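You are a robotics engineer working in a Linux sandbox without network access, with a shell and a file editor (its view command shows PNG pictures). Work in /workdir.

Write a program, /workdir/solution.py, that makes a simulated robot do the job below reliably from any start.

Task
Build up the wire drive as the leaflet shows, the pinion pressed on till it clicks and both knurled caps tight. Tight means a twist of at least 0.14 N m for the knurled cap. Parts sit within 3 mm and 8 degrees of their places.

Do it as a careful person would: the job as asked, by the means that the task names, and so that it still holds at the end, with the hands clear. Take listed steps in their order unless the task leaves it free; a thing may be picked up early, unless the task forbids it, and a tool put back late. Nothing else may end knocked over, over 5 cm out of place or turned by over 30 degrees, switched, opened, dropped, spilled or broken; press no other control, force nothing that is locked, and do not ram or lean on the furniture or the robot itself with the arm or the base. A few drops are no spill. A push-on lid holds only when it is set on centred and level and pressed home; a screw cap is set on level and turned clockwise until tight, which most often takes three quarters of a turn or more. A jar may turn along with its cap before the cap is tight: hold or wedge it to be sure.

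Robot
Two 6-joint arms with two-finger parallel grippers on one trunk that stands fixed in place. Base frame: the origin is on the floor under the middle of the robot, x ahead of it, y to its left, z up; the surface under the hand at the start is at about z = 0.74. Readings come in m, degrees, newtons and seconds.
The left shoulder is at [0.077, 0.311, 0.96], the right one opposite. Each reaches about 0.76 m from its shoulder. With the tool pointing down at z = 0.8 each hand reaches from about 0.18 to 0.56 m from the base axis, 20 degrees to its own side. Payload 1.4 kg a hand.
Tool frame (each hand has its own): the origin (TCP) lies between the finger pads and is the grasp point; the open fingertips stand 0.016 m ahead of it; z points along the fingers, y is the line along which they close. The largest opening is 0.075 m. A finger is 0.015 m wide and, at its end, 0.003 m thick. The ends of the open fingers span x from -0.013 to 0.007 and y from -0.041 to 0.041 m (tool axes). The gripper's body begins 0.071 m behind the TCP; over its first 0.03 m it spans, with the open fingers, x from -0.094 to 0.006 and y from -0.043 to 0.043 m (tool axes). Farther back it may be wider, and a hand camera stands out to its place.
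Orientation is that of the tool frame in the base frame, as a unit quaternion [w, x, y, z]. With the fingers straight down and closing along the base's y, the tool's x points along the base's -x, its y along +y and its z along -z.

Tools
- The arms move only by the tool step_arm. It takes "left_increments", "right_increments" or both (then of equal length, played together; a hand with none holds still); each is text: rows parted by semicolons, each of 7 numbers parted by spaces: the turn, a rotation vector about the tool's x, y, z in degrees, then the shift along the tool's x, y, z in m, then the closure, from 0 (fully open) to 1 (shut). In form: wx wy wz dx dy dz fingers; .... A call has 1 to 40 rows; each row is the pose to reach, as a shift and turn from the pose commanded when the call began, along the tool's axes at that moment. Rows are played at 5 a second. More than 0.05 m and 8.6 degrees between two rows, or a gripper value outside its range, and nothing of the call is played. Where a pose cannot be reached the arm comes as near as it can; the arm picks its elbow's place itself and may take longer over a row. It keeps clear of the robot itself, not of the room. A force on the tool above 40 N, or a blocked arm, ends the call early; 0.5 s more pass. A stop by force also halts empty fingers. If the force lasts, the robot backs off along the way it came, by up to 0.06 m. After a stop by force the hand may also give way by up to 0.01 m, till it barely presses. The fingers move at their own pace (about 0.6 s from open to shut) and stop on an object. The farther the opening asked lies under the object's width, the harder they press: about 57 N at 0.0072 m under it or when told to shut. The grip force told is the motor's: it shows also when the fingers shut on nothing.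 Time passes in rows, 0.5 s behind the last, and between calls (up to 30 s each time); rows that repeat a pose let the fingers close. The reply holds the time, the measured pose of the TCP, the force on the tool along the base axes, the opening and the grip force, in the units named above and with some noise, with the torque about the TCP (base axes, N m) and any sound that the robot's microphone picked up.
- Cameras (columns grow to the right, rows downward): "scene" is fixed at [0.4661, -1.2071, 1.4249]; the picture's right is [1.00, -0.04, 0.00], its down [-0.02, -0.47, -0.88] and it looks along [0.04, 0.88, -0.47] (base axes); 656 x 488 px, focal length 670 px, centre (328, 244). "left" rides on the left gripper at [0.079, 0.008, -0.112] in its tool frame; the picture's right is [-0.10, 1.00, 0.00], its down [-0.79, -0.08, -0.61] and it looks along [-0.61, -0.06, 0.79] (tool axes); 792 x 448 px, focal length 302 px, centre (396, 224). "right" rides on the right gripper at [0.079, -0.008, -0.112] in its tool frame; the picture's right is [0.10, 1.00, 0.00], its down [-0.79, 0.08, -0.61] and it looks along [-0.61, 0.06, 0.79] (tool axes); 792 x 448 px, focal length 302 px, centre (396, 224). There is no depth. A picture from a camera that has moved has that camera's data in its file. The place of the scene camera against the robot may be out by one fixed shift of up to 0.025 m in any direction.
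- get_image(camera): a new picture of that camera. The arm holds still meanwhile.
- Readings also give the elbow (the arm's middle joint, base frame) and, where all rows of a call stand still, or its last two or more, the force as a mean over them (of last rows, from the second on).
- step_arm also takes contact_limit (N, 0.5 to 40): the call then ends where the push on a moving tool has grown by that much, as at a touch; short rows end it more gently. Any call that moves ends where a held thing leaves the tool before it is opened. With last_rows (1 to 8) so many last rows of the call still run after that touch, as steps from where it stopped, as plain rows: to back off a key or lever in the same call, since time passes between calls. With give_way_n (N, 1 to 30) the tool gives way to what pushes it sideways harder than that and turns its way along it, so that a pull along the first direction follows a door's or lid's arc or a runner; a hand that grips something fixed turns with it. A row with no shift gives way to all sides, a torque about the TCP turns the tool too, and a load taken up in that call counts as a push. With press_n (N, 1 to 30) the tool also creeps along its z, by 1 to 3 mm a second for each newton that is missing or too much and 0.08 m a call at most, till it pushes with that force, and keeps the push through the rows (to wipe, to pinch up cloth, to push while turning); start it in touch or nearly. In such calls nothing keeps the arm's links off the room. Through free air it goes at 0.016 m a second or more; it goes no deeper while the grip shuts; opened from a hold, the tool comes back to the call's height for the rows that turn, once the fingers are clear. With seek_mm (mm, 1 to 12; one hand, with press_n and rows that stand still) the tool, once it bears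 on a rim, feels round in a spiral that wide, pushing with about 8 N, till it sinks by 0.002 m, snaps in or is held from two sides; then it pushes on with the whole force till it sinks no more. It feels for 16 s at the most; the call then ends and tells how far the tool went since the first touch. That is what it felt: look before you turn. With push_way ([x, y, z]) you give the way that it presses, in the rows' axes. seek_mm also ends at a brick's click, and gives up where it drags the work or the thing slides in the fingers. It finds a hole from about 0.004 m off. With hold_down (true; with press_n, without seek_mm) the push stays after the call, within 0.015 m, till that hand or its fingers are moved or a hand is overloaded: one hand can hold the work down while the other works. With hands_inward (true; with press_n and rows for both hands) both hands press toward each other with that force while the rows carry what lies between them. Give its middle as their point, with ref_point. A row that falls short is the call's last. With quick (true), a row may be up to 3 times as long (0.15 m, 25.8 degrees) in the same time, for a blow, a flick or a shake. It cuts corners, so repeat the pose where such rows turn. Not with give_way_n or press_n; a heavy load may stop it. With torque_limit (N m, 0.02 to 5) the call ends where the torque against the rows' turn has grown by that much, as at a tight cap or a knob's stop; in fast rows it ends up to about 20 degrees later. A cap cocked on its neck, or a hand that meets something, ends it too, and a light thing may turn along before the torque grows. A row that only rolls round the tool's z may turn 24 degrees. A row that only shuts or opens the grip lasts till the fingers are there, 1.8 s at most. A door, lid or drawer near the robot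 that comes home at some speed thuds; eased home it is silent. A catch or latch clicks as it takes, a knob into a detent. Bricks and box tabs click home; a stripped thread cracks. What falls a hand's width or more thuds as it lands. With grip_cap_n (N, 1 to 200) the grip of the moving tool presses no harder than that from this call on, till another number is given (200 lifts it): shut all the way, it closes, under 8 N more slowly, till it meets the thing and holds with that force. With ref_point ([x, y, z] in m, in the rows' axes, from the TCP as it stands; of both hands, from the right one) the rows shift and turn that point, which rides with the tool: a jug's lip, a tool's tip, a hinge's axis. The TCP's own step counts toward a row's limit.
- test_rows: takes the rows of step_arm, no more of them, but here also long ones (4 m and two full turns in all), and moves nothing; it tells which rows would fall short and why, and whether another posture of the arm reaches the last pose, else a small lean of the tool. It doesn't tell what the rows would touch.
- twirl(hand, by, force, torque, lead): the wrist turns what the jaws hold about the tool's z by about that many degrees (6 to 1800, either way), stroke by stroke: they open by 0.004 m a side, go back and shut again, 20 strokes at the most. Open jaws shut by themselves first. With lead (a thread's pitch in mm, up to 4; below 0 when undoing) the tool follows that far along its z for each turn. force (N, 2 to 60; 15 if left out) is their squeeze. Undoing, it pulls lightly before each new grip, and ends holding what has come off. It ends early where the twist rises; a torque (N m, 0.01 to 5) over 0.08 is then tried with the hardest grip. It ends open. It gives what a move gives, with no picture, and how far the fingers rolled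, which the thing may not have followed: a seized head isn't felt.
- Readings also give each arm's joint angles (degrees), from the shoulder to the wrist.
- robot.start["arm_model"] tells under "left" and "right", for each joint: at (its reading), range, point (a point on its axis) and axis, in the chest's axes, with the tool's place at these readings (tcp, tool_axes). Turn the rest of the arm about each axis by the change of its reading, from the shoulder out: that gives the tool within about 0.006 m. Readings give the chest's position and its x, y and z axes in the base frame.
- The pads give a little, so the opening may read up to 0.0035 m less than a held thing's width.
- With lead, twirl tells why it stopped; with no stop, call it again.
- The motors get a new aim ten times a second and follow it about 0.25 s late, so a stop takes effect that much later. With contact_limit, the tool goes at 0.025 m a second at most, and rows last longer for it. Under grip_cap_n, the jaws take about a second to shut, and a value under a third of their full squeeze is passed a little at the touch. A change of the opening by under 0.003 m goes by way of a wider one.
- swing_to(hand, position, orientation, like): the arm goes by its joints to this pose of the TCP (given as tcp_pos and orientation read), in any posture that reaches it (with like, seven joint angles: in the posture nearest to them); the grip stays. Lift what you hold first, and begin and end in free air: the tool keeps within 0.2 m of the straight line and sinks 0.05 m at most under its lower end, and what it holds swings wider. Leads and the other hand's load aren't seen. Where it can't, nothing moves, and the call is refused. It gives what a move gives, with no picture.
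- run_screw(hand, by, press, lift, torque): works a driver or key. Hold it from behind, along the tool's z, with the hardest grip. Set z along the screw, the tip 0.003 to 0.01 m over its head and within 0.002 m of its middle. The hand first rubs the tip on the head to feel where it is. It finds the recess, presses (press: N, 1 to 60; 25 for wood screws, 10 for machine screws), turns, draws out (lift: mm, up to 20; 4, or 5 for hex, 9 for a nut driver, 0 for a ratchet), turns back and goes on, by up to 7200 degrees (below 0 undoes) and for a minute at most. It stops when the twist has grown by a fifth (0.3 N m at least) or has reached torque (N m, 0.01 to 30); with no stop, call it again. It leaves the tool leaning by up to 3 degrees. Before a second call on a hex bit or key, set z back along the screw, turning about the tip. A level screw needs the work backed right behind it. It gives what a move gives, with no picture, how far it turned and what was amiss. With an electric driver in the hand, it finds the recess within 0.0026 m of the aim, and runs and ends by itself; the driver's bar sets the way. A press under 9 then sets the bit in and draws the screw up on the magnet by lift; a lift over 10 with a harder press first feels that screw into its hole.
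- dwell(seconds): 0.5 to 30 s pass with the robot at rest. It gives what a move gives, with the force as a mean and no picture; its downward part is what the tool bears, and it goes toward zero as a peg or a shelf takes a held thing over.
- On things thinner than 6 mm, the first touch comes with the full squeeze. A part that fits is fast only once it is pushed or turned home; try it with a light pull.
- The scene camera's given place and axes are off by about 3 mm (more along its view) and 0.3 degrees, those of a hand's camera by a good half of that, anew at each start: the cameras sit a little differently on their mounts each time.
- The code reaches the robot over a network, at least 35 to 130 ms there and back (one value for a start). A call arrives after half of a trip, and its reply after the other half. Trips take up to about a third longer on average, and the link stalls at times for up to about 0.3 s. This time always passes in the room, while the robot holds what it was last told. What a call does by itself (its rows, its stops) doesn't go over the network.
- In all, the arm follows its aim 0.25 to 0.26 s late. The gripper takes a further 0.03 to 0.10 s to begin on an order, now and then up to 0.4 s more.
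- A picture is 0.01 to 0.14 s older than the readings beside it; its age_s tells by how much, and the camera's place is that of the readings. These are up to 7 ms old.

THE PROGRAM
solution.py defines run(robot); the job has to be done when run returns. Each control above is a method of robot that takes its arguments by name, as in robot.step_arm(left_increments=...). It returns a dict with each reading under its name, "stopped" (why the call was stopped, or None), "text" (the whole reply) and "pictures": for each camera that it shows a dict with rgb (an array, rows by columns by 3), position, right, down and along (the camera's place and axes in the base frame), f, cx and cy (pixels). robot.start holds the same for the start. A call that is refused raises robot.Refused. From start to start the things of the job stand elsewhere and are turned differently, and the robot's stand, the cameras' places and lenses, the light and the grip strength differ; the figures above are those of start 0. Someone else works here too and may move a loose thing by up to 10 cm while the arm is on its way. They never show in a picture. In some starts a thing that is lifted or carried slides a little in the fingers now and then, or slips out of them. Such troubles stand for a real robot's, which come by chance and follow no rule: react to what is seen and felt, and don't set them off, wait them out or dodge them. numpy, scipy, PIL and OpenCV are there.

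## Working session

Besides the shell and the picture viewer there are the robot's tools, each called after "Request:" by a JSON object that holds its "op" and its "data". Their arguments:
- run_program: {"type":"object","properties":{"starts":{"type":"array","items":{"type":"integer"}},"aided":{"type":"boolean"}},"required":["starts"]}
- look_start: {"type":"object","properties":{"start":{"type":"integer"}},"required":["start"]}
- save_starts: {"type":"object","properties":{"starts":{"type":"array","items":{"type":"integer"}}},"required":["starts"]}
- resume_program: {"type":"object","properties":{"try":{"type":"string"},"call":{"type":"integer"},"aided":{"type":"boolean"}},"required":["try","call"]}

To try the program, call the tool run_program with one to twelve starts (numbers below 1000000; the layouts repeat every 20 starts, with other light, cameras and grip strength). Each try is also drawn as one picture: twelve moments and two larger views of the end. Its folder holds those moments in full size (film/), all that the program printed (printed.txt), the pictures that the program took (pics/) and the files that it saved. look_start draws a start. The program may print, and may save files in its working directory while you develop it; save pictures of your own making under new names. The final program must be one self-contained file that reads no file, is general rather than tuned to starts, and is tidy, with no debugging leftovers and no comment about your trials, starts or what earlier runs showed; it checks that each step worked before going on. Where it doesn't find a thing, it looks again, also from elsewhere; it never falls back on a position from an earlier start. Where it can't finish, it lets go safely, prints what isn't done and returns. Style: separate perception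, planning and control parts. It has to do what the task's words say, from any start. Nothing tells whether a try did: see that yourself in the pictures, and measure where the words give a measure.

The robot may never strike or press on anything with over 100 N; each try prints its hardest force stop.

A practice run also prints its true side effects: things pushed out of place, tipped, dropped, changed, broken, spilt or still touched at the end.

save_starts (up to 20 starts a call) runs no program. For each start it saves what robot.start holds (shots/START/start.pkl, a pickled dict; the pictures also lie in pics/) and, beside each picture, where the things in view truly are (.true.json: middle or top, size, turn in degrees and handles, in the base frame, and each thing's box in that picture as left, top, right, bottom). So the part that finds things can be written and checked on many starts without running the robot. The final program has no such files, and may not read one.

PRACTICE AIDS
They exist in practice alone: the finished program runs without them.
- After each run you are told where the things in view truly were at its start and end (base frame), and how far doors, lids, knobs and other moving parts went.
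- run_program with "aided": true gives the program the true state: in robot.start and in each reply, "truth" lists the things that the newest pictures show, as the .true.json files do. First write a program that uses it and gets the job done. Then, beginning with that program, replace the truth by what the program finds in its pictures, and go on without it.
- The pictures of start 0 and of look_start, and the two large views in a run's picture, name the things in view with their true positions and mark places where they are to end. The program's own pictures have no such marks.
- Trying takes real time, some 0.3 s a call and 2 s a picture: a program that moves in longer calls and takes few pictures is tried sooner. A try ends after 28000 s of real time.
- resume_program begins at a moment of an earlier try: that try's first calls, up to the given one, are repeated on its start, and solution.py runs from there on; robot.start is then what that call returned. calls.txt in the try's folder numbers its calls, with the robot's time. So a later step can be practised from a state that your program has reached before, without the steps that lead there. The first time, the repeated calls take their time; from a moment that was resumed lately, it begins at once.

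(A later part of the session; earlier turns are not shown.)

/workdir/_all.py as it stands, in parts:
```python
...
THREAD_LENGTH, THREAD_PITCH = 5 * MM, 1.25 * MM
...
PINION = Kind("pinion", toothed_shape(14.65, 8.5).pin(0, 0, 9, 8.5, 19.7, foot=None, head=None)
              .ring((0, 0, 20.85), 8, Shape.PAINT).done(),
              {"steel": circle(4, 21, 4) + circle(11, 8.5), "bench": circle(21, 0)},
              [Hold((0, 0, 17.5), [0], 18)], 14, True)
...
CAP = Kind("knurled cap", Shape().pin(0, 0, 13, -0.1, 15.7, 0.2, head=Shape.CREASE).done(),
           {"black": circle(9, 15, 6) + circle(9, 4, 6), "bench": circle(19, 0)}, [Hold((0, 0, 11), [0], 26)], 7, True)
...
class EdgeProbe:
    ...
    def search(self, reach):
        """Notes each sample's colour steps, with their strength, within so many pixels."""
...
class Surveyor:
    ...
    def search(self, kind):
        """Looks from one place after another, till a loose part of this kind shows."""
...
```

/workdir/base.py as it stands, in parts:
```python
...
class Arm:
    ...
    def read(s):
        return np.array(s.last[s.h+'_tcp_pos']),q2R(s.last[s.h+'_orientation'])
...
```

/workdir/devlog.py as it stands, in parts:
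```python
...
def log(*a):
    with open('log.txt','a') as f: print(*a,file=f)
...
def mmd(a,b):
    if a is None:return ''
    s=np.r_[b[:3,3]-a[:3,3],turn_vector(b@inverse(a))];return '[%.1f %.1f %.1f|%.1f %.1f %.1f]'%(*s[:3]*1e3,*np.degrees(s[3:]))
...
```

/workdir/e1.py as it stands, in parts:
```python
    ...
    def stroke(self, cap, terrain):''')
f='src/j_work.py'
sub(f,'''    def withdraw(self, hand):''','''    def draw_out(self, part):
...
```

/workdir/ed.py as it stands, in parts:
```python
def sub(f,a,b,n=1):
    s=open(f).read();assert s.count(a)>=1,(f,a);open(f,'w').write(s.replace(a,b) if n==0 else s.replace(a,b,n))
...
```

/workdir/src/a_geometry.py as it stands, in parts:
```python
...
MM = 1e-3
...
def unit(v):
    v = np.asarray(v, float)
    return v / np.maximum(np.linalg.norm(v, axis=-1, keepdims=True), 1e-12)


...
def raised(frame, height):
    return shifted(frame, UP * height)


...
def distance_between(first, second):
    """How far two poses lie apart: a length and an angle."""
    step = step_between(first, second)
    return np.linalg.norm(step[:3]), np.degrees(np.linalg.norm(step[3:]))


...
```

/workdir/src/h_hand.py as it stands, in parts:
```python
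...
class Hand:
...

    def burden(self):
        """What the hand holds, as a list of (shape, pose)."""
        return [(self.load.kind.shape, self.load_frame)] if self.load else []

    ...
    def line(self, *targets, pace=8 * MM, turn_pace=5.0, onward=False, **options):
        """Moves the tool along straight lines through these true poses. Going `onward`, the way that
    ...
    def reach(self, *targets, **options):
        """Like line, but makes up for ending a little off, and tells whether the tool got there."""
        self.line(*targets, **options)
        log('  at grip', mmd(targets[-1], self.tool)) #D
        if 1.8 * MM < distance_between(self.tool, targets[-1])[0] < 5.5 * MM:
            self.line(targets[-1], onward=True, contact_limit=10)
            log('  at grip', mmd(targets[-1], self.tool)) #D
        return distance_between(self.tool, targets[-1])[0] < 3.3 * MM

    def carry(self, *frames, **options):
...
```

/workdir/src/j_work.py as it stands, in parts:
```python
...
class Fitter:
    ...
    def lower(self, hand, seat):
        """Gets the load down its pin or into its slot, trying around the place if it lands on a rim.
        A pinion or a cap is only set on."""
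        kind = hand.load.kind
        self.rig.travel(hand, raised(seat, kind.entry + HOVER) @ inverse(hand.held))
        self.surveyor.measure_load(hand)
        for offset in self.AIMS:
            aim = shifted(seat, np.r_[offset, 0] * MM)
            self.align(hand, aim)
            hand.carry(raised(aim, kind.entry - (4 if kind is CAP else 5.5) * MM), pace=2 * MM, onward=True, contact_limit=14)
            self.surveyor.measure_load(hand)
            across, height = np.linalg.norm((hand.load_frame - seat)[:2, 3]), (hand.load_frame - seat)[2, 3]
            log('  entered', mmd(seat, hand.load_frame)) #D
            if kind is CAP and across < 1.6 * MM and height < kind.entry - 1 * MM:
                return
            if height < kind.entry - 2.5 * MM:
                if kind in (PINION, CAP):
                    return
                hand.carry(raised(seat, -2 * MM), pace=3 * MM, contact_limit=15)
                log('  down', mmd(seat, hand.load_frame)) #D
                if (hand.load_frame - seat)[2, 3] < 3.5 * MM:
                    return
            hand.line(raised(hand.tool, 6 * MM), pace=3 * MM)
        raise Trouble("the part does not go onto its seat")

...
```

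```bash
cd /workdir && sed -n 574,790p runs/033_start5/log.txt | grep -v "^  pic" | cut -c1-170
```

```text
STEP knurled cap left hold 0 0 40 yaws 0 -40 from [185.1 346.3 -68. ] to [  0.  -32.   22.6] cost 11 call 305 t=688 cpu=214
    r rows 21  miss [ 1.5  0.2 -0.7] F [ 2.2 -0.5  1.2] T [ 2. -2. -1.] gap 39.8 
    l rows 19  miss [-0.   2.8 -0.1] F [ 0.1 -0.3  0.2] T [1. 1. 1.] gap 41.6 
    l swing 1  miss [0.2 0.2 0.4] F [-3.2  0.2  0.2] T [ 0.  1. -6.] gap 41.6 
  housing 0.00 0 [0.0 0.0 0.0|0.0 0.0 0.0]
  locate 0.92 85 [-0.0 -0.0 -0.6|0.1 0.1 0.0] TRUE [2.2 1.3 0.3] yaw -31 tilt 0
    l rows 3  miss [-0.7 -0.5  1.6] F [1.5 0.2 0. ] T [ 0.  3. -3.] gap 41.6 
  housing 0.00 0 [0.0 0.0 0.0|0.0 0.0 0.0]
  locate 0.91 84 [0.2 -0.1 -1.1|0.1 0.1 -0.0] TRUE [2.  1.5 0.8] yaw -31 tilt 0
    l rows 7 {'contact_limit': 15} miss [ 0.7 -0.3  2.8] F [-3.7  0.1  0. ] T [-2. -3. -2.] gap 41.6 
  at grip [1.9 -0.0 0.8|-0.1 -0.4 -0.2]
    l rows 1 {'contact_limit': 10} miss [-1.2 -0.5 -1.9] F [ 1.3  0.4 -0.4] T [-1.  1. -1.] gap 41.6 
  at grip [-1.8 -0.3 -4.1|-0.1 0.3 -0.2]
    l rows 6  miss [-0.2  0.  -2.3] F [ 4.  -0.4 -1.6] T [ 2.  0. -2.] gap 41.6 
TROUBLE the fingers missed the part call 314 t=710 cpu=218
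STEP knurled cap left hold 0 0 40 yaws 0 -40 from [185.  346.5 -68. ] to [  0.  -32.   22.6] cost 11 call 314 t=710 cpu=219
    l rows 5  miss [ 1.3 -0.6 -1.5] F [ 3.5 -0.1 -0.6] T [-4. -1. -1.] gap 41.6 
  housing 0.00 0 [0.0 0.0 0.0|0.0 0.0 0.0]
  locate 0.89 85 [0.0 -0.0 0.0|0.1 0.2 0.0] TRUE [ 1.6  0.7 -0.3] yaw -31 tilt 0
    l rows 3  miss [ 1.1 -0.3  1.8] F [-5.1 -0.8  0.7] T [ 1. -1. -2.] gap 41.6 
  housing 0.00 0 [0.0 0.0 0.0|0.0 0.0 0.0]
  locate 0.92 85 [-0.6 0.8 -1.2|0.1 0.1 0.0] TRUE [ 2.2 -0.1  0.9] yaw -31 tilt 0
    l rows 7 {'contact_limit': 15} miss [-1.2 -0.3  1.4] F [-3.8 -0.5  0.6] T [-4.  0. -1.] gap 41.6 
  at grip [-1.8 -0.3 -0.9|-0.1 0.4 -0.1]
    l rows 1 {'contact_limit': 10} miss [ 0.7 -0.4  2. ] F [ 1.9 -0.1 -0.6] T [ 3.  1. -4.] gap 41.6 
  at grip [1.8 -0.2 0.8|-0.1 -0.1 -0.1]
    l rows 1 {'grip_cap_n': 200} miss [ 0.  -0.8  1.2] F [-0.5 -0.2  0.7] T [-1.  1.  2.] gap 24.3 
  housing 0.00 0 [0.0 0.0 0.0|0.0 0.0 0.0]
  held 60 0.87 [0.1 0.1 -0.5|-0.0 -0.1 -0.0] 0.88  TRUE [ 2.6 -0.9  1.7] yaw -31 tilt 0
    l rows 3 {'contact_limit': 25} miss [-0.4  0.3 -3. ] F [ 0.3  0.8 -1.3] T [ 1. -3.  0.] gap 24.3 
    l rows 19  miss [-3.   1.4  0.6] F [ 0.4 -0.4  1. ] T [ 3. -2. -1.] gap 24.3 
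  housing 0.74 874 [0.0 0.5 -0.3|-0.2 0.1 0.1]
  held 59 0.84 [0.1 -0.1 -0.1|0.1 0.0 -0.0] 0.85  0.86  TRUE [ 1.6 -1.8 -0.7] yaw -71 tilt 0
    l rows 4  miss [-0.9  0.4  2.1] F [-0.6 -0.3 -0.1] T [-1.  0. -1.] gap 24.3 
  housing 0.75 852 [0.4 1.2 -0.6|-0.2 0.2 0.2]
  held 59 0.83 [0.1 -0.1 -0.1|0.0 0.0 -0.0] 0.83  0.82  TRUE [ 0.9 -1.5 -1. ] yaw -71 tilt 0
  aligned [-1.9 -0.5 15.1|0.2 0.0 0.1]
    l rows 1  miss [-1.2  0.1  1.6] F [-0.5  0.   0.5] T [3. 2. 2.] gap 24.3 
  aligned [0.0 -0.1 10.0|0.2 0.1 0.0]
    l rows 4 {'contact_limit': 14} miss [-1.5  0.8  2.3] F [-2.   0.2  7.1] T [-2. 19.  5.] gap 24.3 
  housing 0.74 799 [0.2 0.8 -1.1|-0.1 0.4 0.1]
  held 60 0.76 [0.1 0.0 -0.0|-0.0 -0.1 -0.0] 0.75  0.77  TRUE [ 1.4 -1.4 -0.7] yaw -71 tilt 0
  entered [-1.4 1.4 5.8|0.2 -0.1 0.3]
    l rows 4  miss [ 0.4 -0.8 -2.8] F [ 1.2 -0.5 -0.9] T [-2.  1.  1.] gap 24.3 
    l rows 4  miss [-0.3  0.1  2.2] F [-1.6  1.3  0.1] T [ 5. -2.  0.] gap 24.3 
  housing 0.75 854 [-0.2 0.4 -0.3|-0.2 0.1 0.1]
  held 59 0.85 [0.0 -0.0 -0.0|-0.1 0.0 0.0] 0.86  0.85  TRUE [ 1.4 -1.7 -0.8] yaw -71 tilt 0
  aligned [-0.4 0.7 13.9|0.1 0.1 0.2]
    l rows 1  miss [-1.9  0.7  1.1] F [-2.9  2.3  0.2] T [ 3.  5. -1.] gap 24.3 
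  aligned [-1.2 0.6 9.6|0.3 0.5 0.1]
    l rows 1  miss [-1.5  0.6  0.3] F [-3.   3.1 -0.6] T [ 0. -2.  0.] gap 24.3 
  aligned [-0.1 0.1 9.7|0.2 0.4 0.1]
    l rows 4 {'contact_limit': 14} miss [-1.1  1.7  1.5] F [-1.2  0.1  2.3] T [ 11. -15.   3.] gap 24.3 
  housing 0.74 806 [0.0 0.2 -0.8|-0.2 0.3 0.1]
  held 59 0.77 [0.0 -0.0 0.0|-0.1 -0.3 -0.0] 0.78  0.78  TRUE [ 1.3 -1.4 -0.7] yaw -71 tilt 0
  entered [-1.3 1.4 5.8|0.4 0.0 0.2]
    l rows 3  miss [ 0.4 -0.3 -4.2] F [ 1.  -1.4 -1.3] T [-2.  0.  1.] gap 24.3 
    l rows 4  miss [-0.8  0.   0.1] F [ 1.3 -0.6 -0.4] T [1. 1. 0.] gap 24.3 
  housing 0.75 839 [-1.1 -1.1 -0.3|-0.2 0.1 -0.0]
  held 59 0.77 [0.1 -0.1 -0.0|0.1 -0.0 -0.0] 0.78  0.76  TRUE [ 1.5 -1.5 -0.5] yaw -71 tilt 0
  aligned [-0.2 1.5 11.6|0.5 0.2 0.1]
    l rows 1  miss [-0.5  1.1 -0.8] F [-1.2  0.5 -0.9] T [3. 0. 1.] gap 24.3 
  aligned [0.6 1.1 9.8|0.4 0.3 -0.1]
    l rows 1  miss [-0.2  1.2 -1.2] F [-1.1  1.1 -0.1] T [0. 0. 0.] gap 24.3 
  aligned [0.2 0.4 9.7|0.4 0.3 -0.2]
    l rows 4 {'contact_limit': 14} miss [0.1 1.2 0.6] F [0.  1.5 0.7] T [ 8. 21.  0.] gap 24.3 
  housing 0.75 802 [-1.7 -1.7 -0.4|-0.2 0.3 -0.2]
  held 60 0.77 [0.0 0.1 -0.0|-0.1 -0.0 0.0] 0.77  0.75  TRUE [ 1.3 -1.4 -0.7] yaw -72 tilt 0
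  entered [-1.3 1.4 5.8|0.3 -0.4 0.2]
    l rows 3  miss [ 1.2  0.  -2.2] F [ 1.4 -1.4 -1.3] T [-3. -2.  0.] gap 24.3 
    l rows 4  miss [-0.   1.   0.7] F [ 0.7 -0.4  0.5] T [0. 3. 3.] gap 24.3 
  housing 0.76 855 [-0.6 -0.7 -0.1|-0.2 0.1 -0.1]
  held 59 0.81 [-0.1 0.0 0.0|0.1 -0.1 -0.1] 0.82  0.82  TRUE [ 1.2 -1.3 -1. ] yaw -71 tilt 0
  aligned [-1.5 0.3 13.1|0.4 -0.2 0.3]
    l rows 1  miss [-0.9  1.   1. ] F [-2.6  2.   0.9] T [-4.  2.  2.] gap 24.3 
  aligned [-0.4 0.2 10.6|0.4 0.1 0.1]
    l rows 4 {'contact_limit': 14} miss [ 0.3 -0.4  3.5] F [-0.3 -1.   2.9] T [4. 5. 1.] gap 24.3 
  housing 0.74 815 [-0.6 -0.3 -0.7|-0.1 0.2 -0.1]
  held 60 0.83 [0.0 0.1 0.0|0.0 0.1 0.0] 0.83  0.84  TRUE [ 1.3 -1.8 -0.2] yaw -71 tilt 0
  entered [1.7 -1.2 7.3|0.1 -0.4 0.3]
    l rows 4  miss [-0.7 -0.5 -3.1] F [ 0.  -0.7 -1.3] T [ 2.  1. -3.] gap 24.3 
    l rows 4  miss [-1.7  0.9 -1.7] F [ 2.  -1.6 -0.5] T [ 3. -1.  0.] gap 24.3 
  housing 0.76 822 [0.2 -0.2 0.5|-0.2 0.1 0.0]
  held 59 0.79 [-0.0 0.1 0.1|0.0 -0.3 -0.1] 0.81  0.82  TRUE [ 0.9 -1.6 -1.2] yaw -72 tilt 0
  aligned [-2.9 1.3 9.3|0.5 -0.3 0.2]
    l rows 1  miss [ 0.5 -0.1  1.4] F [-2.9  1.6 -0.5] T [ 0. -4. -2.] gap 24.3 
  aligned [2.4 -1.1 13.3|-0.2 -0.4 0.1]
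    l rows 1  miss [-0.9  0.9 -1.4] F [ 2.1 -2.5 -0.1] T [ 2.  0. -2.] gap 24.3 
  aligned [-1.3 1.1 7.8|0.2 0.1 0.1]
    l rows 1  miss [0.6 0.4 0.7] F [-1.4  1.5  0.2] T [-2. -2. -3.] gap 24.3 
    l rows 5 {'contact_limit': 14} miss [-0.   1.2  1.6] F [-0.6 -1.7  0.4] T [ 27. -29.   2.] gap 24.3 
  housing 0.75 797 [0.2 0.7 -0.3|-0.2 0.3 0.1]
  held 59 0.78 [-0.1 -0.0 -0.1|0.2 -0.0 -0.0] 0.79  0.77  TRUE [ 1.4 -1.5 -0.8] yaw -72 tilt 0
  entered [-1.4 1.5 5.9|0.3 -0.4 0.0]
    l rows 3  miss [ 0.4 -0.2 -2.5] F [-0.9 -0.2 -1.8] T [-2. -1.  0.] gap 24.3 
    l rows 4  miss [-0.3  1.1  0.7] F [0.  0.9 1.6] T [ 6.  2. -1.] gap 24.3 
  housing 0.76 860 [-0.0 0.2 -0.3|-0.1 0.1 0.1]
  held 59 0.81 [-0.0 0.1 0.0|0.1 -0.1 -0.1] 0.83  0.82  TRUE [ 1.6 -1.4 -0.5] yaw -72 tilt 0
  aligned [-0.6 1.7 13.6|0.5 -0.1 -0.2]
    l rows 1  miss [-0.3  2.6  0.1] F [-1.8  0.7  0.8] T [ 5.  3. -3.] gap 24.3 
  aligned [0.3 2.1 9.4|0.6 0.2 -0.4]
    l rows 1  miss [-1.   1.1 -0.1] F [ 2.9 -1.6 -0.8] T [ 3.  2. -1.] gap 24.3 
  aligned [-0.7 -0.8 10.1|0.5 -0.1 -0.2]
    l rows 1  miss [-0.6  0.9 -0.3] F [0.8 0.5 0.9] T [ 0.  3. -1.] gap 24.3 
    l rows 4 {'contact_limit': 14} miss [-1.8  2.1  1.1] F [-3.2  2.1  2.8] T [  9. -24.   4.] gap 24.3 
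  housing 0.74 808 [-0.8 -0.8 -0.7|-0.2 0.3 -0.0]
  held 59 0.82 [0.0 -0.0 -0.0|-0.2 -0.2 0.0] 0.82  0.82  TRUE [ 1.4 -1.5 -0.8] yaw -72 tilt 0
  entered [-1.4 1.5 5.9|0.6 -0.3 0.2]
    l rows 4  miss [ 0.1 -0.8 -2.4] F [ 1.2  0.  -1.2] T [-1. -2. -2.] gap 24.3 
    l rows 4  miss [-0.4  0.9 -0.2] F [ 1.8 -0.7  0.8] T [0. 0. 1.] gap 24.3 
  housing 0.76 841 [-1.2 -1.6 0.4|-0.2 0.1 -0.1]
  held 59 0.81 [-0.0 0.0 0.1|-0.1 -0.3 -0.1] 0.82  0.83  TRUE [ 0.8 -2.1 -0.5] yaw -72 tilt 0
  aligned [-0.3 2.1 11.6|0.6 -0.3 0.1]
    l rows 1  miss [0.3 1.6 0.8] F [-3.4  2.6 -0.4] T [ 1. -1.  0.] gap 24.3 
  aligned [1.2 1.0 11.0|0.3 -0.2 -0.1]
    l rows 1  miss [0.5 1.9 0.6] F [0.2 0.  0.8] T [2. 1. 0.] gap 24.3 
  aligned [0.3 0.6 10.3|0.2 -0.1 -0.1]
    l rows 4 {'contact_limit': 14} miss [1.9 2.2 1.8] F [ 1.4 -0.2  4.5] T [5. 2. 1.] gap 24.3 
  housing 0.74 808 [-1.5 -1.9 -0.4|-0.2 0.4 -0.2]
  held 59 0.81 [-0.0 0.0 -0.0|0.1 0.1 -0.0] 0.82  0.81  TRUE [ 1.4 -1.5 -0.8] yaw -71 tilt 0
  entered [-1.4 1.5 5.9|0.5 -0.7 0.3]
    l rows 4  miss [ 1.6  0.7 -2.1] F [-1.   1.2 -0.2] T [ 1. -3.  0.] gap 24.3 
    l rows 5  miss [-0.   1.4  2.6] F [ 0.6 -0.2  0.7] T [ 4. -2.  3.] gap 24.3 
  housing 0.75 857 [0.3 0.8 -0.3|-0.1 0.1 0.1]
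  held 60 0.82 [-0.2 -0.1 -0.0|-0.0 0.3 0.1] 0.84  0.83  TRUE [ 1.2 -1.8 -1. ] yaw -72 tilt 1
  aligned [-2.7 -1.2 15.1|0.1 0.1 0.0]
    l rows 1  miss [-1.4  1.6  0.9] F [-2.8  2.6 -0.5] T [1. 0. 2.] gap 24.3 
  aligned [-0.8 0.6 9.0|0.4 0.5 0.1]
    l rows 1  miss [0.6 0.6 1.7] F [-2.5  1.3 -0.3] T [ 0. -1.  2.] gap 24.3 
  aligned [1.7 -0.7 11.2|0.0 0.1 0.1]
    l rows 1  miss [-0.5  0.8 -0.9] F [ 1.8 -1.6 -0.5] T [ 1.  2. -1.] gap 24.3 
    l rows 3 {'contact_limit': 14} miss [-1.3  1.3  1.6] F [-2.3  0.6  1.8] T [2. 2. 0.] gap 24.3 
  housing 0.74 805 [0.8 1.2 -0.9|-0.1 0.1 0.2]
  held 60 0.86 [0.1 0.1 0.0|-0.0 -0.1 -0.0] 0.86  0.86  TRUE [ 1.5 -1.9 -1. ] yaw -72 tilt 1
  entered [0.5 0.9 7.1|0.2 0.4 0.1]
    l rows 4  miss [-0.7  0.5 -3.3] F [ 1.7 -1.1 -1.3] T [-1.  1.  0.] gap 24.3 
TROUBLE the part does not go onto its seat call 382 t=800 cpu=245
    l rows 6 {'contact_limit': 25} miss [-0.1 -0.4 -2.9] F [ 0.4 -0.9 -2.5] T [-4.  2.  1.] gap 24.3 
    l rows 18  miss [-0.7  0.6  0.4] F [ 1.8  0.4 -0.2] T [-2.  0. -2.] gap 24.3 
  housing 0.00 0 [0.0 0.0 0.0|0.0 0.0 0.0]
  held 60 0.85 [-0.0 0.1 0.1|-0.0 -0.1 0.0] 0.86  0.87  TRUE [ 2.5 -2.1  0.5] yaw -32 tilt 1
    l rows 6 {'contact_limit': 12} miss [-1.   0.7  1.5] F [ 0.6 -0.8  1.6] T [5. 3. 0.] gap 24.3 
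    l rows 1  miss [ 0.2 -0.1  0.4] F [ 3.9 -0.8  0.1] T [ 3.  5. -3.] gap 24.3 
    l rows 1  miss [ 0.2 -0.1  0.4] F [ 0.2 -0.4 -0.4] T [-2. -3.  2.] gap 41.7 
    l rows 6  miss [-0.1 -0.3 -1.6] F [ 3.5 -0.2 -0.4] T [ 1. -1.  2.] gap 41.7 
STEP knurled cap left hold 0 0 40 yaws 0 -40 from [184.1 348.7 -68. ] to [  0.  -32.   22.6] cost 11 call 389 t=813 cpu=246
    l rows 5  miss [-2.2 -0.8 -2.9] F [ 3.4 -0.2 -0.7] T [-5. -4.  0.] gap 41.7 
  housing 0.00 0 [0.0 0.0 0.0|0.0 0.0 0.0]
  locate 0.92 84 [0.1 -0.0 0.4|0.1 0.1 -0.0] TRUE [ 1.1 -0.7 -0.7] yaw -32 tilt 0
    l rows 3  miss [-0.4 -0.8  2.3] F [-3.1 -0.5  0.7] T [-3.  1.  2.] gap 41.7 
  housing 0.00 0 [0.0 0.0 0.0|0.0 0.0 0.0]
  locate 0.91 85 [-0.9 -0.9 -1.1|0.1 0.1 0.0] TRUE [2.1 0.2 0.8] yaw -32 tilt 0
    l rows 7 {'contact_limit': 15} miss [-1.  -0.2  0.9] F [-5.3  0.   1.2] T [-5.  0.  0.] gap 41.7 
  at grip [-0.6 0.1 -1.6|-0.4 0.2 0.1]
    l rows 1 {'grip_cap_n': 200} miss [0.5 0.  1.9] F [-4.   0.5  0.9] T [-5. -2. -3.] gap 24.6 
  housing 0.00 0 [0.0 0.0 0.0|0.0 0.0 0.0]
  held 59 0.36 [0.1 0.4 0.4|0.0 -0.5 -0.0] 0.83 [1.9 0.2 1.3|0.0 -0.2 -0.1] SLID TRUE [ 1.7 -0.6  1.6] yaw -31 tilt 0
    l rows 4 {'contact_limit': 25} miss [-0.5 -0.4 -2.3] F [ 1.6 -0.7 -1. ] T [ 1. -2. -5.] gap 24.6 
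    l rows 19  miss [-1.3  0.2  2.5] F [ 0.4 -0.3 -0.2] T [-2.  8.  2.] gap 24.4 
  housing 0.74 890 [-0.0 0.5 -0.3|-0.0 0.0 0.1]
  held 53 0.74 [-0.3 0.2 -1.3|0.6 0.8 0.0] 0.84  0.87 [0.0 -0.3 -1.7|0.7 2.0 0.7] SLID TRUE [ 0.8 -0.5 -0.1] yaw -73 tilt 2
    l rows 4  miss [-1.6  0.8 -0.3] F [ 2.1 -1.  -0.4] T [4. 4. 0.] gap 24.4 
  housing 0.74 848 [0.4 0.1 0.2|-0.2 0.3 0.1]
  held 56 0.85 [-0.2 0.0 0.0|0.0 0.0 0.0] 0.86  0.86  TRUE [ 1.  -1.1 -0.3] yaw -73 tilt 0
  aligned [-3.0 1.1 11.4|0.0 0.0 0.2]
    l rows 1  miss [-0.1  0.4  1.7] F [-2.8  2.8 -0.6] T [ 1. -2.  0.] gap 24.4 
  aligned [1.7 -0.3 12.3|-0.2 -0.2 0.0]
    l rows 1  miss [-0.3  0.3  1.2] F [ 0.7 -1.1  0.2] T [-1.  1.  1.] gap 24.4 
  aligned [-0.1 -0.0 10.1|-0.0 0.0 0.1]
    l rows 4 {'contact_limit': 14} miss [-0.3  0.9  1.5] F [-1.7  2.4  0.9] T [-10.  -8.   0.] gap 24.4 
  housing 0.73 799 [0.2 0.2 -0.7|-0.2 0.3 0.0]
  held 55 0.88 [0.0 0.1 -0.1|-0.2 -0.2 0.0] 0.89  0.88  TRUE [ 0.7 -0.8 -0.4] yaw -73 tilt 0
  entered [-0.7 0.8 5.5|-0.1 -0.2 0.3]
    l rows 1  miss [ 0.8  0.1 -0.1] F [-0.6  0.1  0.3] T [ 1. -3.  0.] gap 24.4 
    l rows 1  miss [ 1.2 -0.5  0.5] F [-0.2  0.6 -0.1] T [-2.  2.  1.] gap 42.6 
    l rows 6  miss [-0.2 -1.8  0.1] F [ 2.8 -2.1 -0.3] T [-3. -3. -2.] gap 42.6 
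  housing 0.69 888 [-0.7 -0.5 1.1|-0.1 -0.1 -0.0]
  inspect 0.83 0.84 83 [-0.1 0.3 0.1|-0.0 0.0 0.0] [-0.3 0.5 0.2|0.1 0.2 0.3] TRUE [0.  0.  0.1] yaw -73 tilt 0
STROKE right 144 call 409 t=843 cpu=257
    l rows 24  miss [ 0.6  1.4 -1.5] F [2.1 0.3 0.7] T [1. 0. 2.] gap 42.6 
    r rows 21  miss [-1.  -1.4  0.9] F [-3.   0.4  0.2] T [-6.  0. -3.] gap 39.8 
  housing 0.66 815 [-0.8 -0.1 0.1|-0.1 -0.3 0.4]
  inspect 0.66 0.71 89 [0.2 0.8 -0.4|0.2 0.1 0.0] [-0.2 2.7 -1.6|1.4 0.6 0.1] TRUE [0.  0.  0.1] yaw -73 tilt 0
    r rows 9 {'contact_limit': 15} miss [ 0.1 -0.8  1.4] F [1.6 0.5 0.7] T [-1. -3.  0.] gap 39.8 
  at grip [0.1 -0.8 1.4|0.1 -0.1 0.0]
    r rows 1 {'grip_cap_n': 18} miss [-0.2  0.   0.9] F [-3.1 -2.5 -0.1] T [ 5. -8. -1.] gap 25.4 
```

```bash
cd /workdir && cat > t26.py <<'E'
import re,glob,numpy as np
np.set_printoptions(precision=1,suppress=True,linewidth=200)
def vec(s): return np.array([float(x) for x in re.findall(r'-?\d+\.?\d*',s)])
pairs=[];alls=[]
for f in sorted(glob.glob('runs/03[3-9]*/log.txt')):
    L=open(f).read().split('\n');mode=''
    for i,l in enumerate(L):
        if l.startswith(('STEP','STROKE')): mode=l[:22]
        if l.startswith('  at grip'):
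            a=vec(l)[:3]
            if i+2<len(L) and L[i+2].startswith('  at grip') and "'contact_limit': 10" in L[i+1]:
                b=vec(L[i+2])[:3];print(f[5:16],mode,a,'%.1f'%np.linalg.norm(a),b,'%.1f'%np.linalg.norm(b))
            elif "'contact_limit': 10" not in L[i-1]: alls.append((mode[:6],np.linalg.norm(a)))
for m in ('STEP','STROKE'):
    x=[v for k,v in alls if k.startswith(m)];print(m,len(x),np.percentile(x,[50,90,100]))
print()
for f in sorted(glob.glob('runs/0[23]*/log.txt')):
    L=open(f).read().split('\n');mode=''
    for i,l in enumerate(L):
        if l.startswith(('STEP','STROKE')): mode=l
        if l.startswith('  entered') and 'knurled' in mode and 'TRUE' in L[i-1]:
            e=vec(l)[:3];t=vec(L[i-1].split('TRUE')[1])[:3]
            m=re.search(r'hold \d+ (\S+) (\S+) yaws \S+ (\S+)',mode);tilt=float(m[2]);yaw=np.radians(float(m[3])+float(m[1]))
            el=np.radians(90-tilt-33);ray=np.array([np.cos(yaw)*np.cos(el),np.sin(yaw)*np.cos(el),-np.sin(el)])
            o=e-(0,0,5);al=o@ray
            print(f[5:16],tilt,'est',e,'true',e+t,'along %.1f across %.1f'%(al,np.linalg.norm(o-al*ray)))
E
python t26.py
```

```text
033_start10 STEP feed roll left ho [ 1.  -0.4  1.8] 2.1 [ 1.4 -0.9  0.3] 1.7
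033_start10 STROKE right 126 call  [ 0.2 -1.8  1.7] 2.5 [-0.4  0.7 -0.2] 0.8
033_start10 STROKE right 126 call  [1.  0.3 1.7] 2.0 [-1.1 -0.8 -1. ] 1.7
033_start10 STEP knurled cap left  [ 0.6 -1.   1.4] 1.8 [0.6 0.1 0. ] 0.6
033_start10 STROKE right 150 call  [ 0.9 -0.4  1.9] 2.1 [-1.8 -0.8 -2.1] 2.9
033_start10 STROKE right 150 call  [-1.7 -0.4 -1.1] 2.1 [1.5 0.2 1.6] 2.2
033_start19 STEP drive gear right  [-0.7  0.1  1.8] 1.9 [-0.3  0.  -0.2] 0.4
033_start19 STROKE right 126 call  [ 0.2 -1.4  1.3] 1.9 [-0.1 -0.1  1. ] 1.0
033_start19 STROKE right 150 call  [-0.5  0.2  1.8] 1.9 [0.  0.1 0.2] 0.2
033_start19 STEP outlet pressure a [-1.3 -0.1  1.5] 2.0 [0.6 0.4 0.8] 1.1
033_start4/ STEP knurled cap left  [-1.   2.   0.3] 2.3 [-0.3  0.1  0.2] 0.4
033_start4/ STROKE left 96 call 21 [-0.4  1.2  3.4] 3.6 [-0.2  0.5 -0.5] 0.7
033_start4/ STROKE left 96 call 21 [ 0.3 -1.3  1.5] 2.0 [ 0.3 -1.2  1.3] 1.8
033_start4/ STROKE left 96 call 21 [-0.6 -1.4  1.7] 2.3 [ 0.2 -0.4 -0.1] 0.5
033_start4/ STROKE left 96 call 21 [ 0.1 -0.6  2.1] 2.2 [-0.7 -1.1  1. ] 1.6
033_start4/ STROKE left 96 call 21 [ 0.4 -1.   2.6] 2.8 [-0.8  0.4 -0.1] 0.9
033_start4/ STROKE left 96 call 21 [-0.1 -1.7  2.7] 3.2 [0.1 0.8 0.6] 1.0
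033_start4/ STROKE left 96 call 21 [ 0.2 -1.3  1.8] 2.2 [ 0.2 -1.1  1.4] 1.8
033_start4/ STROKE left 96 call 21 [ 1.  -1.3  1.2] 2.0 [-0.8 -0.2 -1.2] 1.5
033_start4/ STROKE left 96 call 21 [ 1.6 -1.6  1.7] 2.8 [-1.1  0.9 -2.5] 2.9
033_start4/ STROKE left 96 call 21 [ 0.  -1.3  2.1] 2.5 [-2.   0.7 -2. ] 2.9
033_start4/ STROKE right 132 call  [ 0.1 -2.1  1.3] 2.5 [-0.1 -0.5 -0.8] 0.9
033_start4/ STROKE right 132 call  [-1.3 -1.2  1. ] 2.0 [1.8 0.5 0.6] 2.0
033_start4/ STROKE right 132 call  [ 0.1 -0.7  1.8] 1.9 [-0.4 -0.5  0.2] 0.7
033_start4/ STROKE right 132 call  [ 0.5 -1.4  1.3] 2.0 [ 0.1 -0.7  0.5] 0.9
033_start4/ STEP inlet pressure ar [-1.8 -0.4 -0.2] 1.9 [1.1 0.4 0.2] 1.2
033_start5/ STEP feed roll left ho [ 0.6 -1.9 -0.1] 2.0 [-0.   0.3 -1. ] 1.0
033_start5/ STROKE right 114 call  [-1.5 -0.4  2.3] 2.8 [-1.  -0.1 -0.4] 1.1
033_start5/ STROKE right 114 call  [-1.8  0.1  1. ] 2.1 [-0.2  0.3  0.9] 1.0
033_start5/ STROKE right 114 call  [-1.6 -0.2  0.9] 1.8 [-0.3  0.5 -0.3] 0.7
033_start5/ STROKE right 114 call  [-1.8  0.4  1.4] 2.3 [ 0.2 -0.3  0.1] 0.4
033_start5/ STROKE right 114 call  [-1.8  0.2  1.2] 2.2 [-0.4 -0.4  1.1] 1.2
033_start5/ STROKE right 114 call  [-1.7  0.2  1.3] 2.1 [-0.1 -0.8 -0.3] 0.9
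033_start5/ STROKE right 114 call  [-1.8 -0.5  1.3] 2.3 [0.5 0.5 0.1] 0.7
033_start5/ STROKE right 114 call  [-2.2  0.2  0.6] 2.3 [-0.5 -0.3  0.2] 0.6
033_start5/ STROKE right 114 call  [-1.6 -0.3  1.4] 2.1 [ 0.3  0.2 -0.5] 0.6
033_start5/ STROKE right 114 call  [-2.8 -0.2  0.9] 2.9 [0.6 0.3 0.5] 0.8
033_start5/ STROKE right 114 call  [-1.1 -0.3  1.7] 2.0 [-1.  -0.2 -0. ] 1.0
033_start5/ STEP knurled cap left  [ 1.9 -0.   0.8] 2.1 [-1.8 -0.3 -4.1] 4.5
033_start5/ STEP knurled cap left  [-1.8 -0.3 -0.9] 2.0 [ 1.8 -0.2  0.8] 2.0
033_start5/ STROKE right 144 call  [ 1.1 -0.3  1.8] 2.1 [-0.8 -0.4 -0.9] 1.3
033_start5/ STROKE right 144 call  [ 0.9 -0.7  2. ] 2.3 [ 0.3 -0.4  0.5] 0.7
STEP 48 [1.2 1.7 5.8]
STROKE 70 [1.3 1.7 1.8]

020_start17 25.0 est [-0.4  0.4  5.5] true [0.  0.  5.1] along -0.7 across 0.2
020_start17 35.0 est [-0.7  0.7  5.5] true [0.  0.  5.1] along -1.1 across 0.1
020_start2/ 30.0 est [-0.6  0.5  5.5] true [0.  0.  5.1] along -0.9 across 0.2
020_start2/ 35.0 est [-0.3  0.3  5.3] true [0.  0.  5.1] along -0.5 across 0.1
027_start13 25.0 est [-0.4  0.6  5.6] true [0.  0.  5.1] along -0.9 across 0.2
027_start13 35.0 est [-0.4  0.3  5.3] true [0.  0.  5.1] along -0.6 across 0.1
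027_start18 30.0 est [-0.5  0.1  5.5] true [0.  0.  5.1] along -0.6 across 0.3
027_start18 35.0 est [-0.2  0.2  5.2] true [0.  0.  5.1] along -0.3 across 0.1
027_start4/ 25.0 est [-0.1  0.3  6.6] true [0.  0.  6.1] along -1.1 across 1.2
027_start4/ 25.0 est [-0.3  0.3  5.3] true [0.  0.  5.1] along -0.5 across 0.0
027_start4/ 35.0 est [ 0.8 -0.6  8.2] true [ 1.  -1.   8.1] along -0.3 across 3.3
027_start4/ 35.0 est [-0.2  0.4  5.1] true [0.  0.  5.1] along -0.4 across 0.2
033_start10 25.0 est [-0.4  0.5  5.6] true [0.  0.  5.1] along -0.9 across 0.2
033_start10 35.0 est [ 0.  -0.1  4.8] true [0.  0.  5.1] along 0.1 across 0.2
033_start19 25.0 est [ 0.7 -0.1  6.3] true [0.  0.  6.1] along -0.2 across 1.5
033_start19 25.0 est [0.3 0.  5.1] true [0.  0.  5.1] along 0.1 across 0.3
033_start19 35.0 est [-0.4  0.5  5.3] true [0.  0.  5.1] along -0.7 across 0.1
033_start4/ 25.0 est [-0.3  0.5  5.6] true [0.  0.  5.1] along -0.8 across 0.3
033_start4/ 35.0 est [-1.8  0.8  7.5] true [-2.   0.   7.1] along -2.7 across 1.7
033_start4/ 35.0 est [0.  0.3 5. ] true [0.  0.  5.1] along -0.2 across 0.2
033_start5/ 25.0 est [-0.6  0.5  5.6] true [0.  0.  5.1] along -1.0 across 0.2
033_start5/ 40.0 est [-1.4  1.4  5.8] true [0.  0.  5.1] along -2.1 across 0.3
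033_start5/ 40.0 est [-1.3  1.4  5.8] true [0.  0.  5.1] along -2.0 across 0.3
033_start5/ 40.0 est [-1.3  1.4  5.8] true [0.  0.  5.1] along -2.0 across 0.3
033_start5/ 40.0 est [ 1.7 -1.2  7.3] true [ 3.  -3.   7.1] along 1.3 across 2.8
033_start5/ 40.0 est [-1.4  1.5  5.9] true [0.  0.  5.1] along -2.2 across 0.4
033_start5/ 40.0 est [-1.4  1.5  5.9] true [0.  0.  5.1] along -2.2 across 0.4
033_start5/ 40.0 est [-1.4  1.5  5.9] true [0.  0.  5.1] along -2.2 across 0.4
033_start5/ 40.0 est [0.5 0.9 7.1] true [ 2.  -1.   6.1] along -0.8 across 2.2
033_start5/ 40.0 est [-0.7  0.8  5.5] true [0.  0.  5.1] along -1.2 across 0.2
```

```bash
cd /workdir && cat > /tmp/e.py <<'E'
from ed import *
sub('src/j_work.py','''            across, height = np.linalg.norm((hand.load_frame - seat)[:2, 3]), (hand.load_frame - seat)[2, 3]
            log('  entered', mmd(seat, hand.load_frame)) #D
            if kind is CAP and across < 1.6 * MM and height < kind.entry - 1 * MM:
                return
            if height < kind.entry - 2.5 * MM:
                if kind in (PINION, CAP):
                    return
''','''            log('  entered', mmd(seat, hand.load_frame)) #D
            if kind is CAP:
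                if hand.has_load_at(raised(seat, THREAD_LENGTH)):
                    return
            elif (hand.load_frame - seat)[2, 3] < kind.entry - 2.5 * MM:
                if kind is PINION:
                    return
''')
sub('src/h_hand.py','''    def burden(self):''','''    def has_load_at(self, frame):
        """Whether the load is seen at this place; the camera judges direction better than distance."""
        offset, ray = (self.load_frame - frame)[:3, 3], unit((frame - self.tool @ self.mount)[:3, 3])
        return np.linalg.norm(np.cross(offset, ray)) < 0.9 * MM and abs(offset @ ray) < 3.2 * MM

    def burden(self):''')
sub('src/h_hand.py','''        if 1.8 * MM < distance_between(self.tool, targets[-1])[0] < 5.5 * MM:
            self.line(targets[-1], onward=True, contact_limit=10)
            log('  at grip', mmd(targets[-1], self.tool)) #D
        return distance_between(self.tool, targets[-1])[0] < 3.3 * MM
''','''        for slack in (1.8 * MM, 3.3 * MM):
            if slack < distance_between(self.tool, targets[-1])[0] < 5.5 * MM:
                self.line(targets[-1], onward=True, contact_limit=10)
                log('  at grip', mmd(targets[-1], self.tool)) #D
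        return distance_between(self.tool, targets[-1])[0] < slack
''')
E
cat ed.py; PYTHONPATH=. python /tmp/e.py && python build.py && grep -h "housing" runs/033_start*/log.txt | awk '$3>60{print $2}' | sort -n | head -20 | tr '\n' ' '
```

```text
def sub(f,a,b,n=1):
    s=open(f).read();assert s.count(a)>=1,(f,a);open(f,'w').write(s.replace(a,b) if n==0 else s.replace(a,b,n))
def between(f,a,b,new):
    s=open(f).read();i=s.index(a);j=s.index(b,i) if b else len(s);open(f,'w').write(s[:i]+new+s[j:])
0.63 0.64 0.64 0.64 0.65 0.66 0.66 0.66 0.66 0.66 0.66 0.66 0.67 0.67 0.67 0.67 0.67 0.67 0.67 0.67 
```

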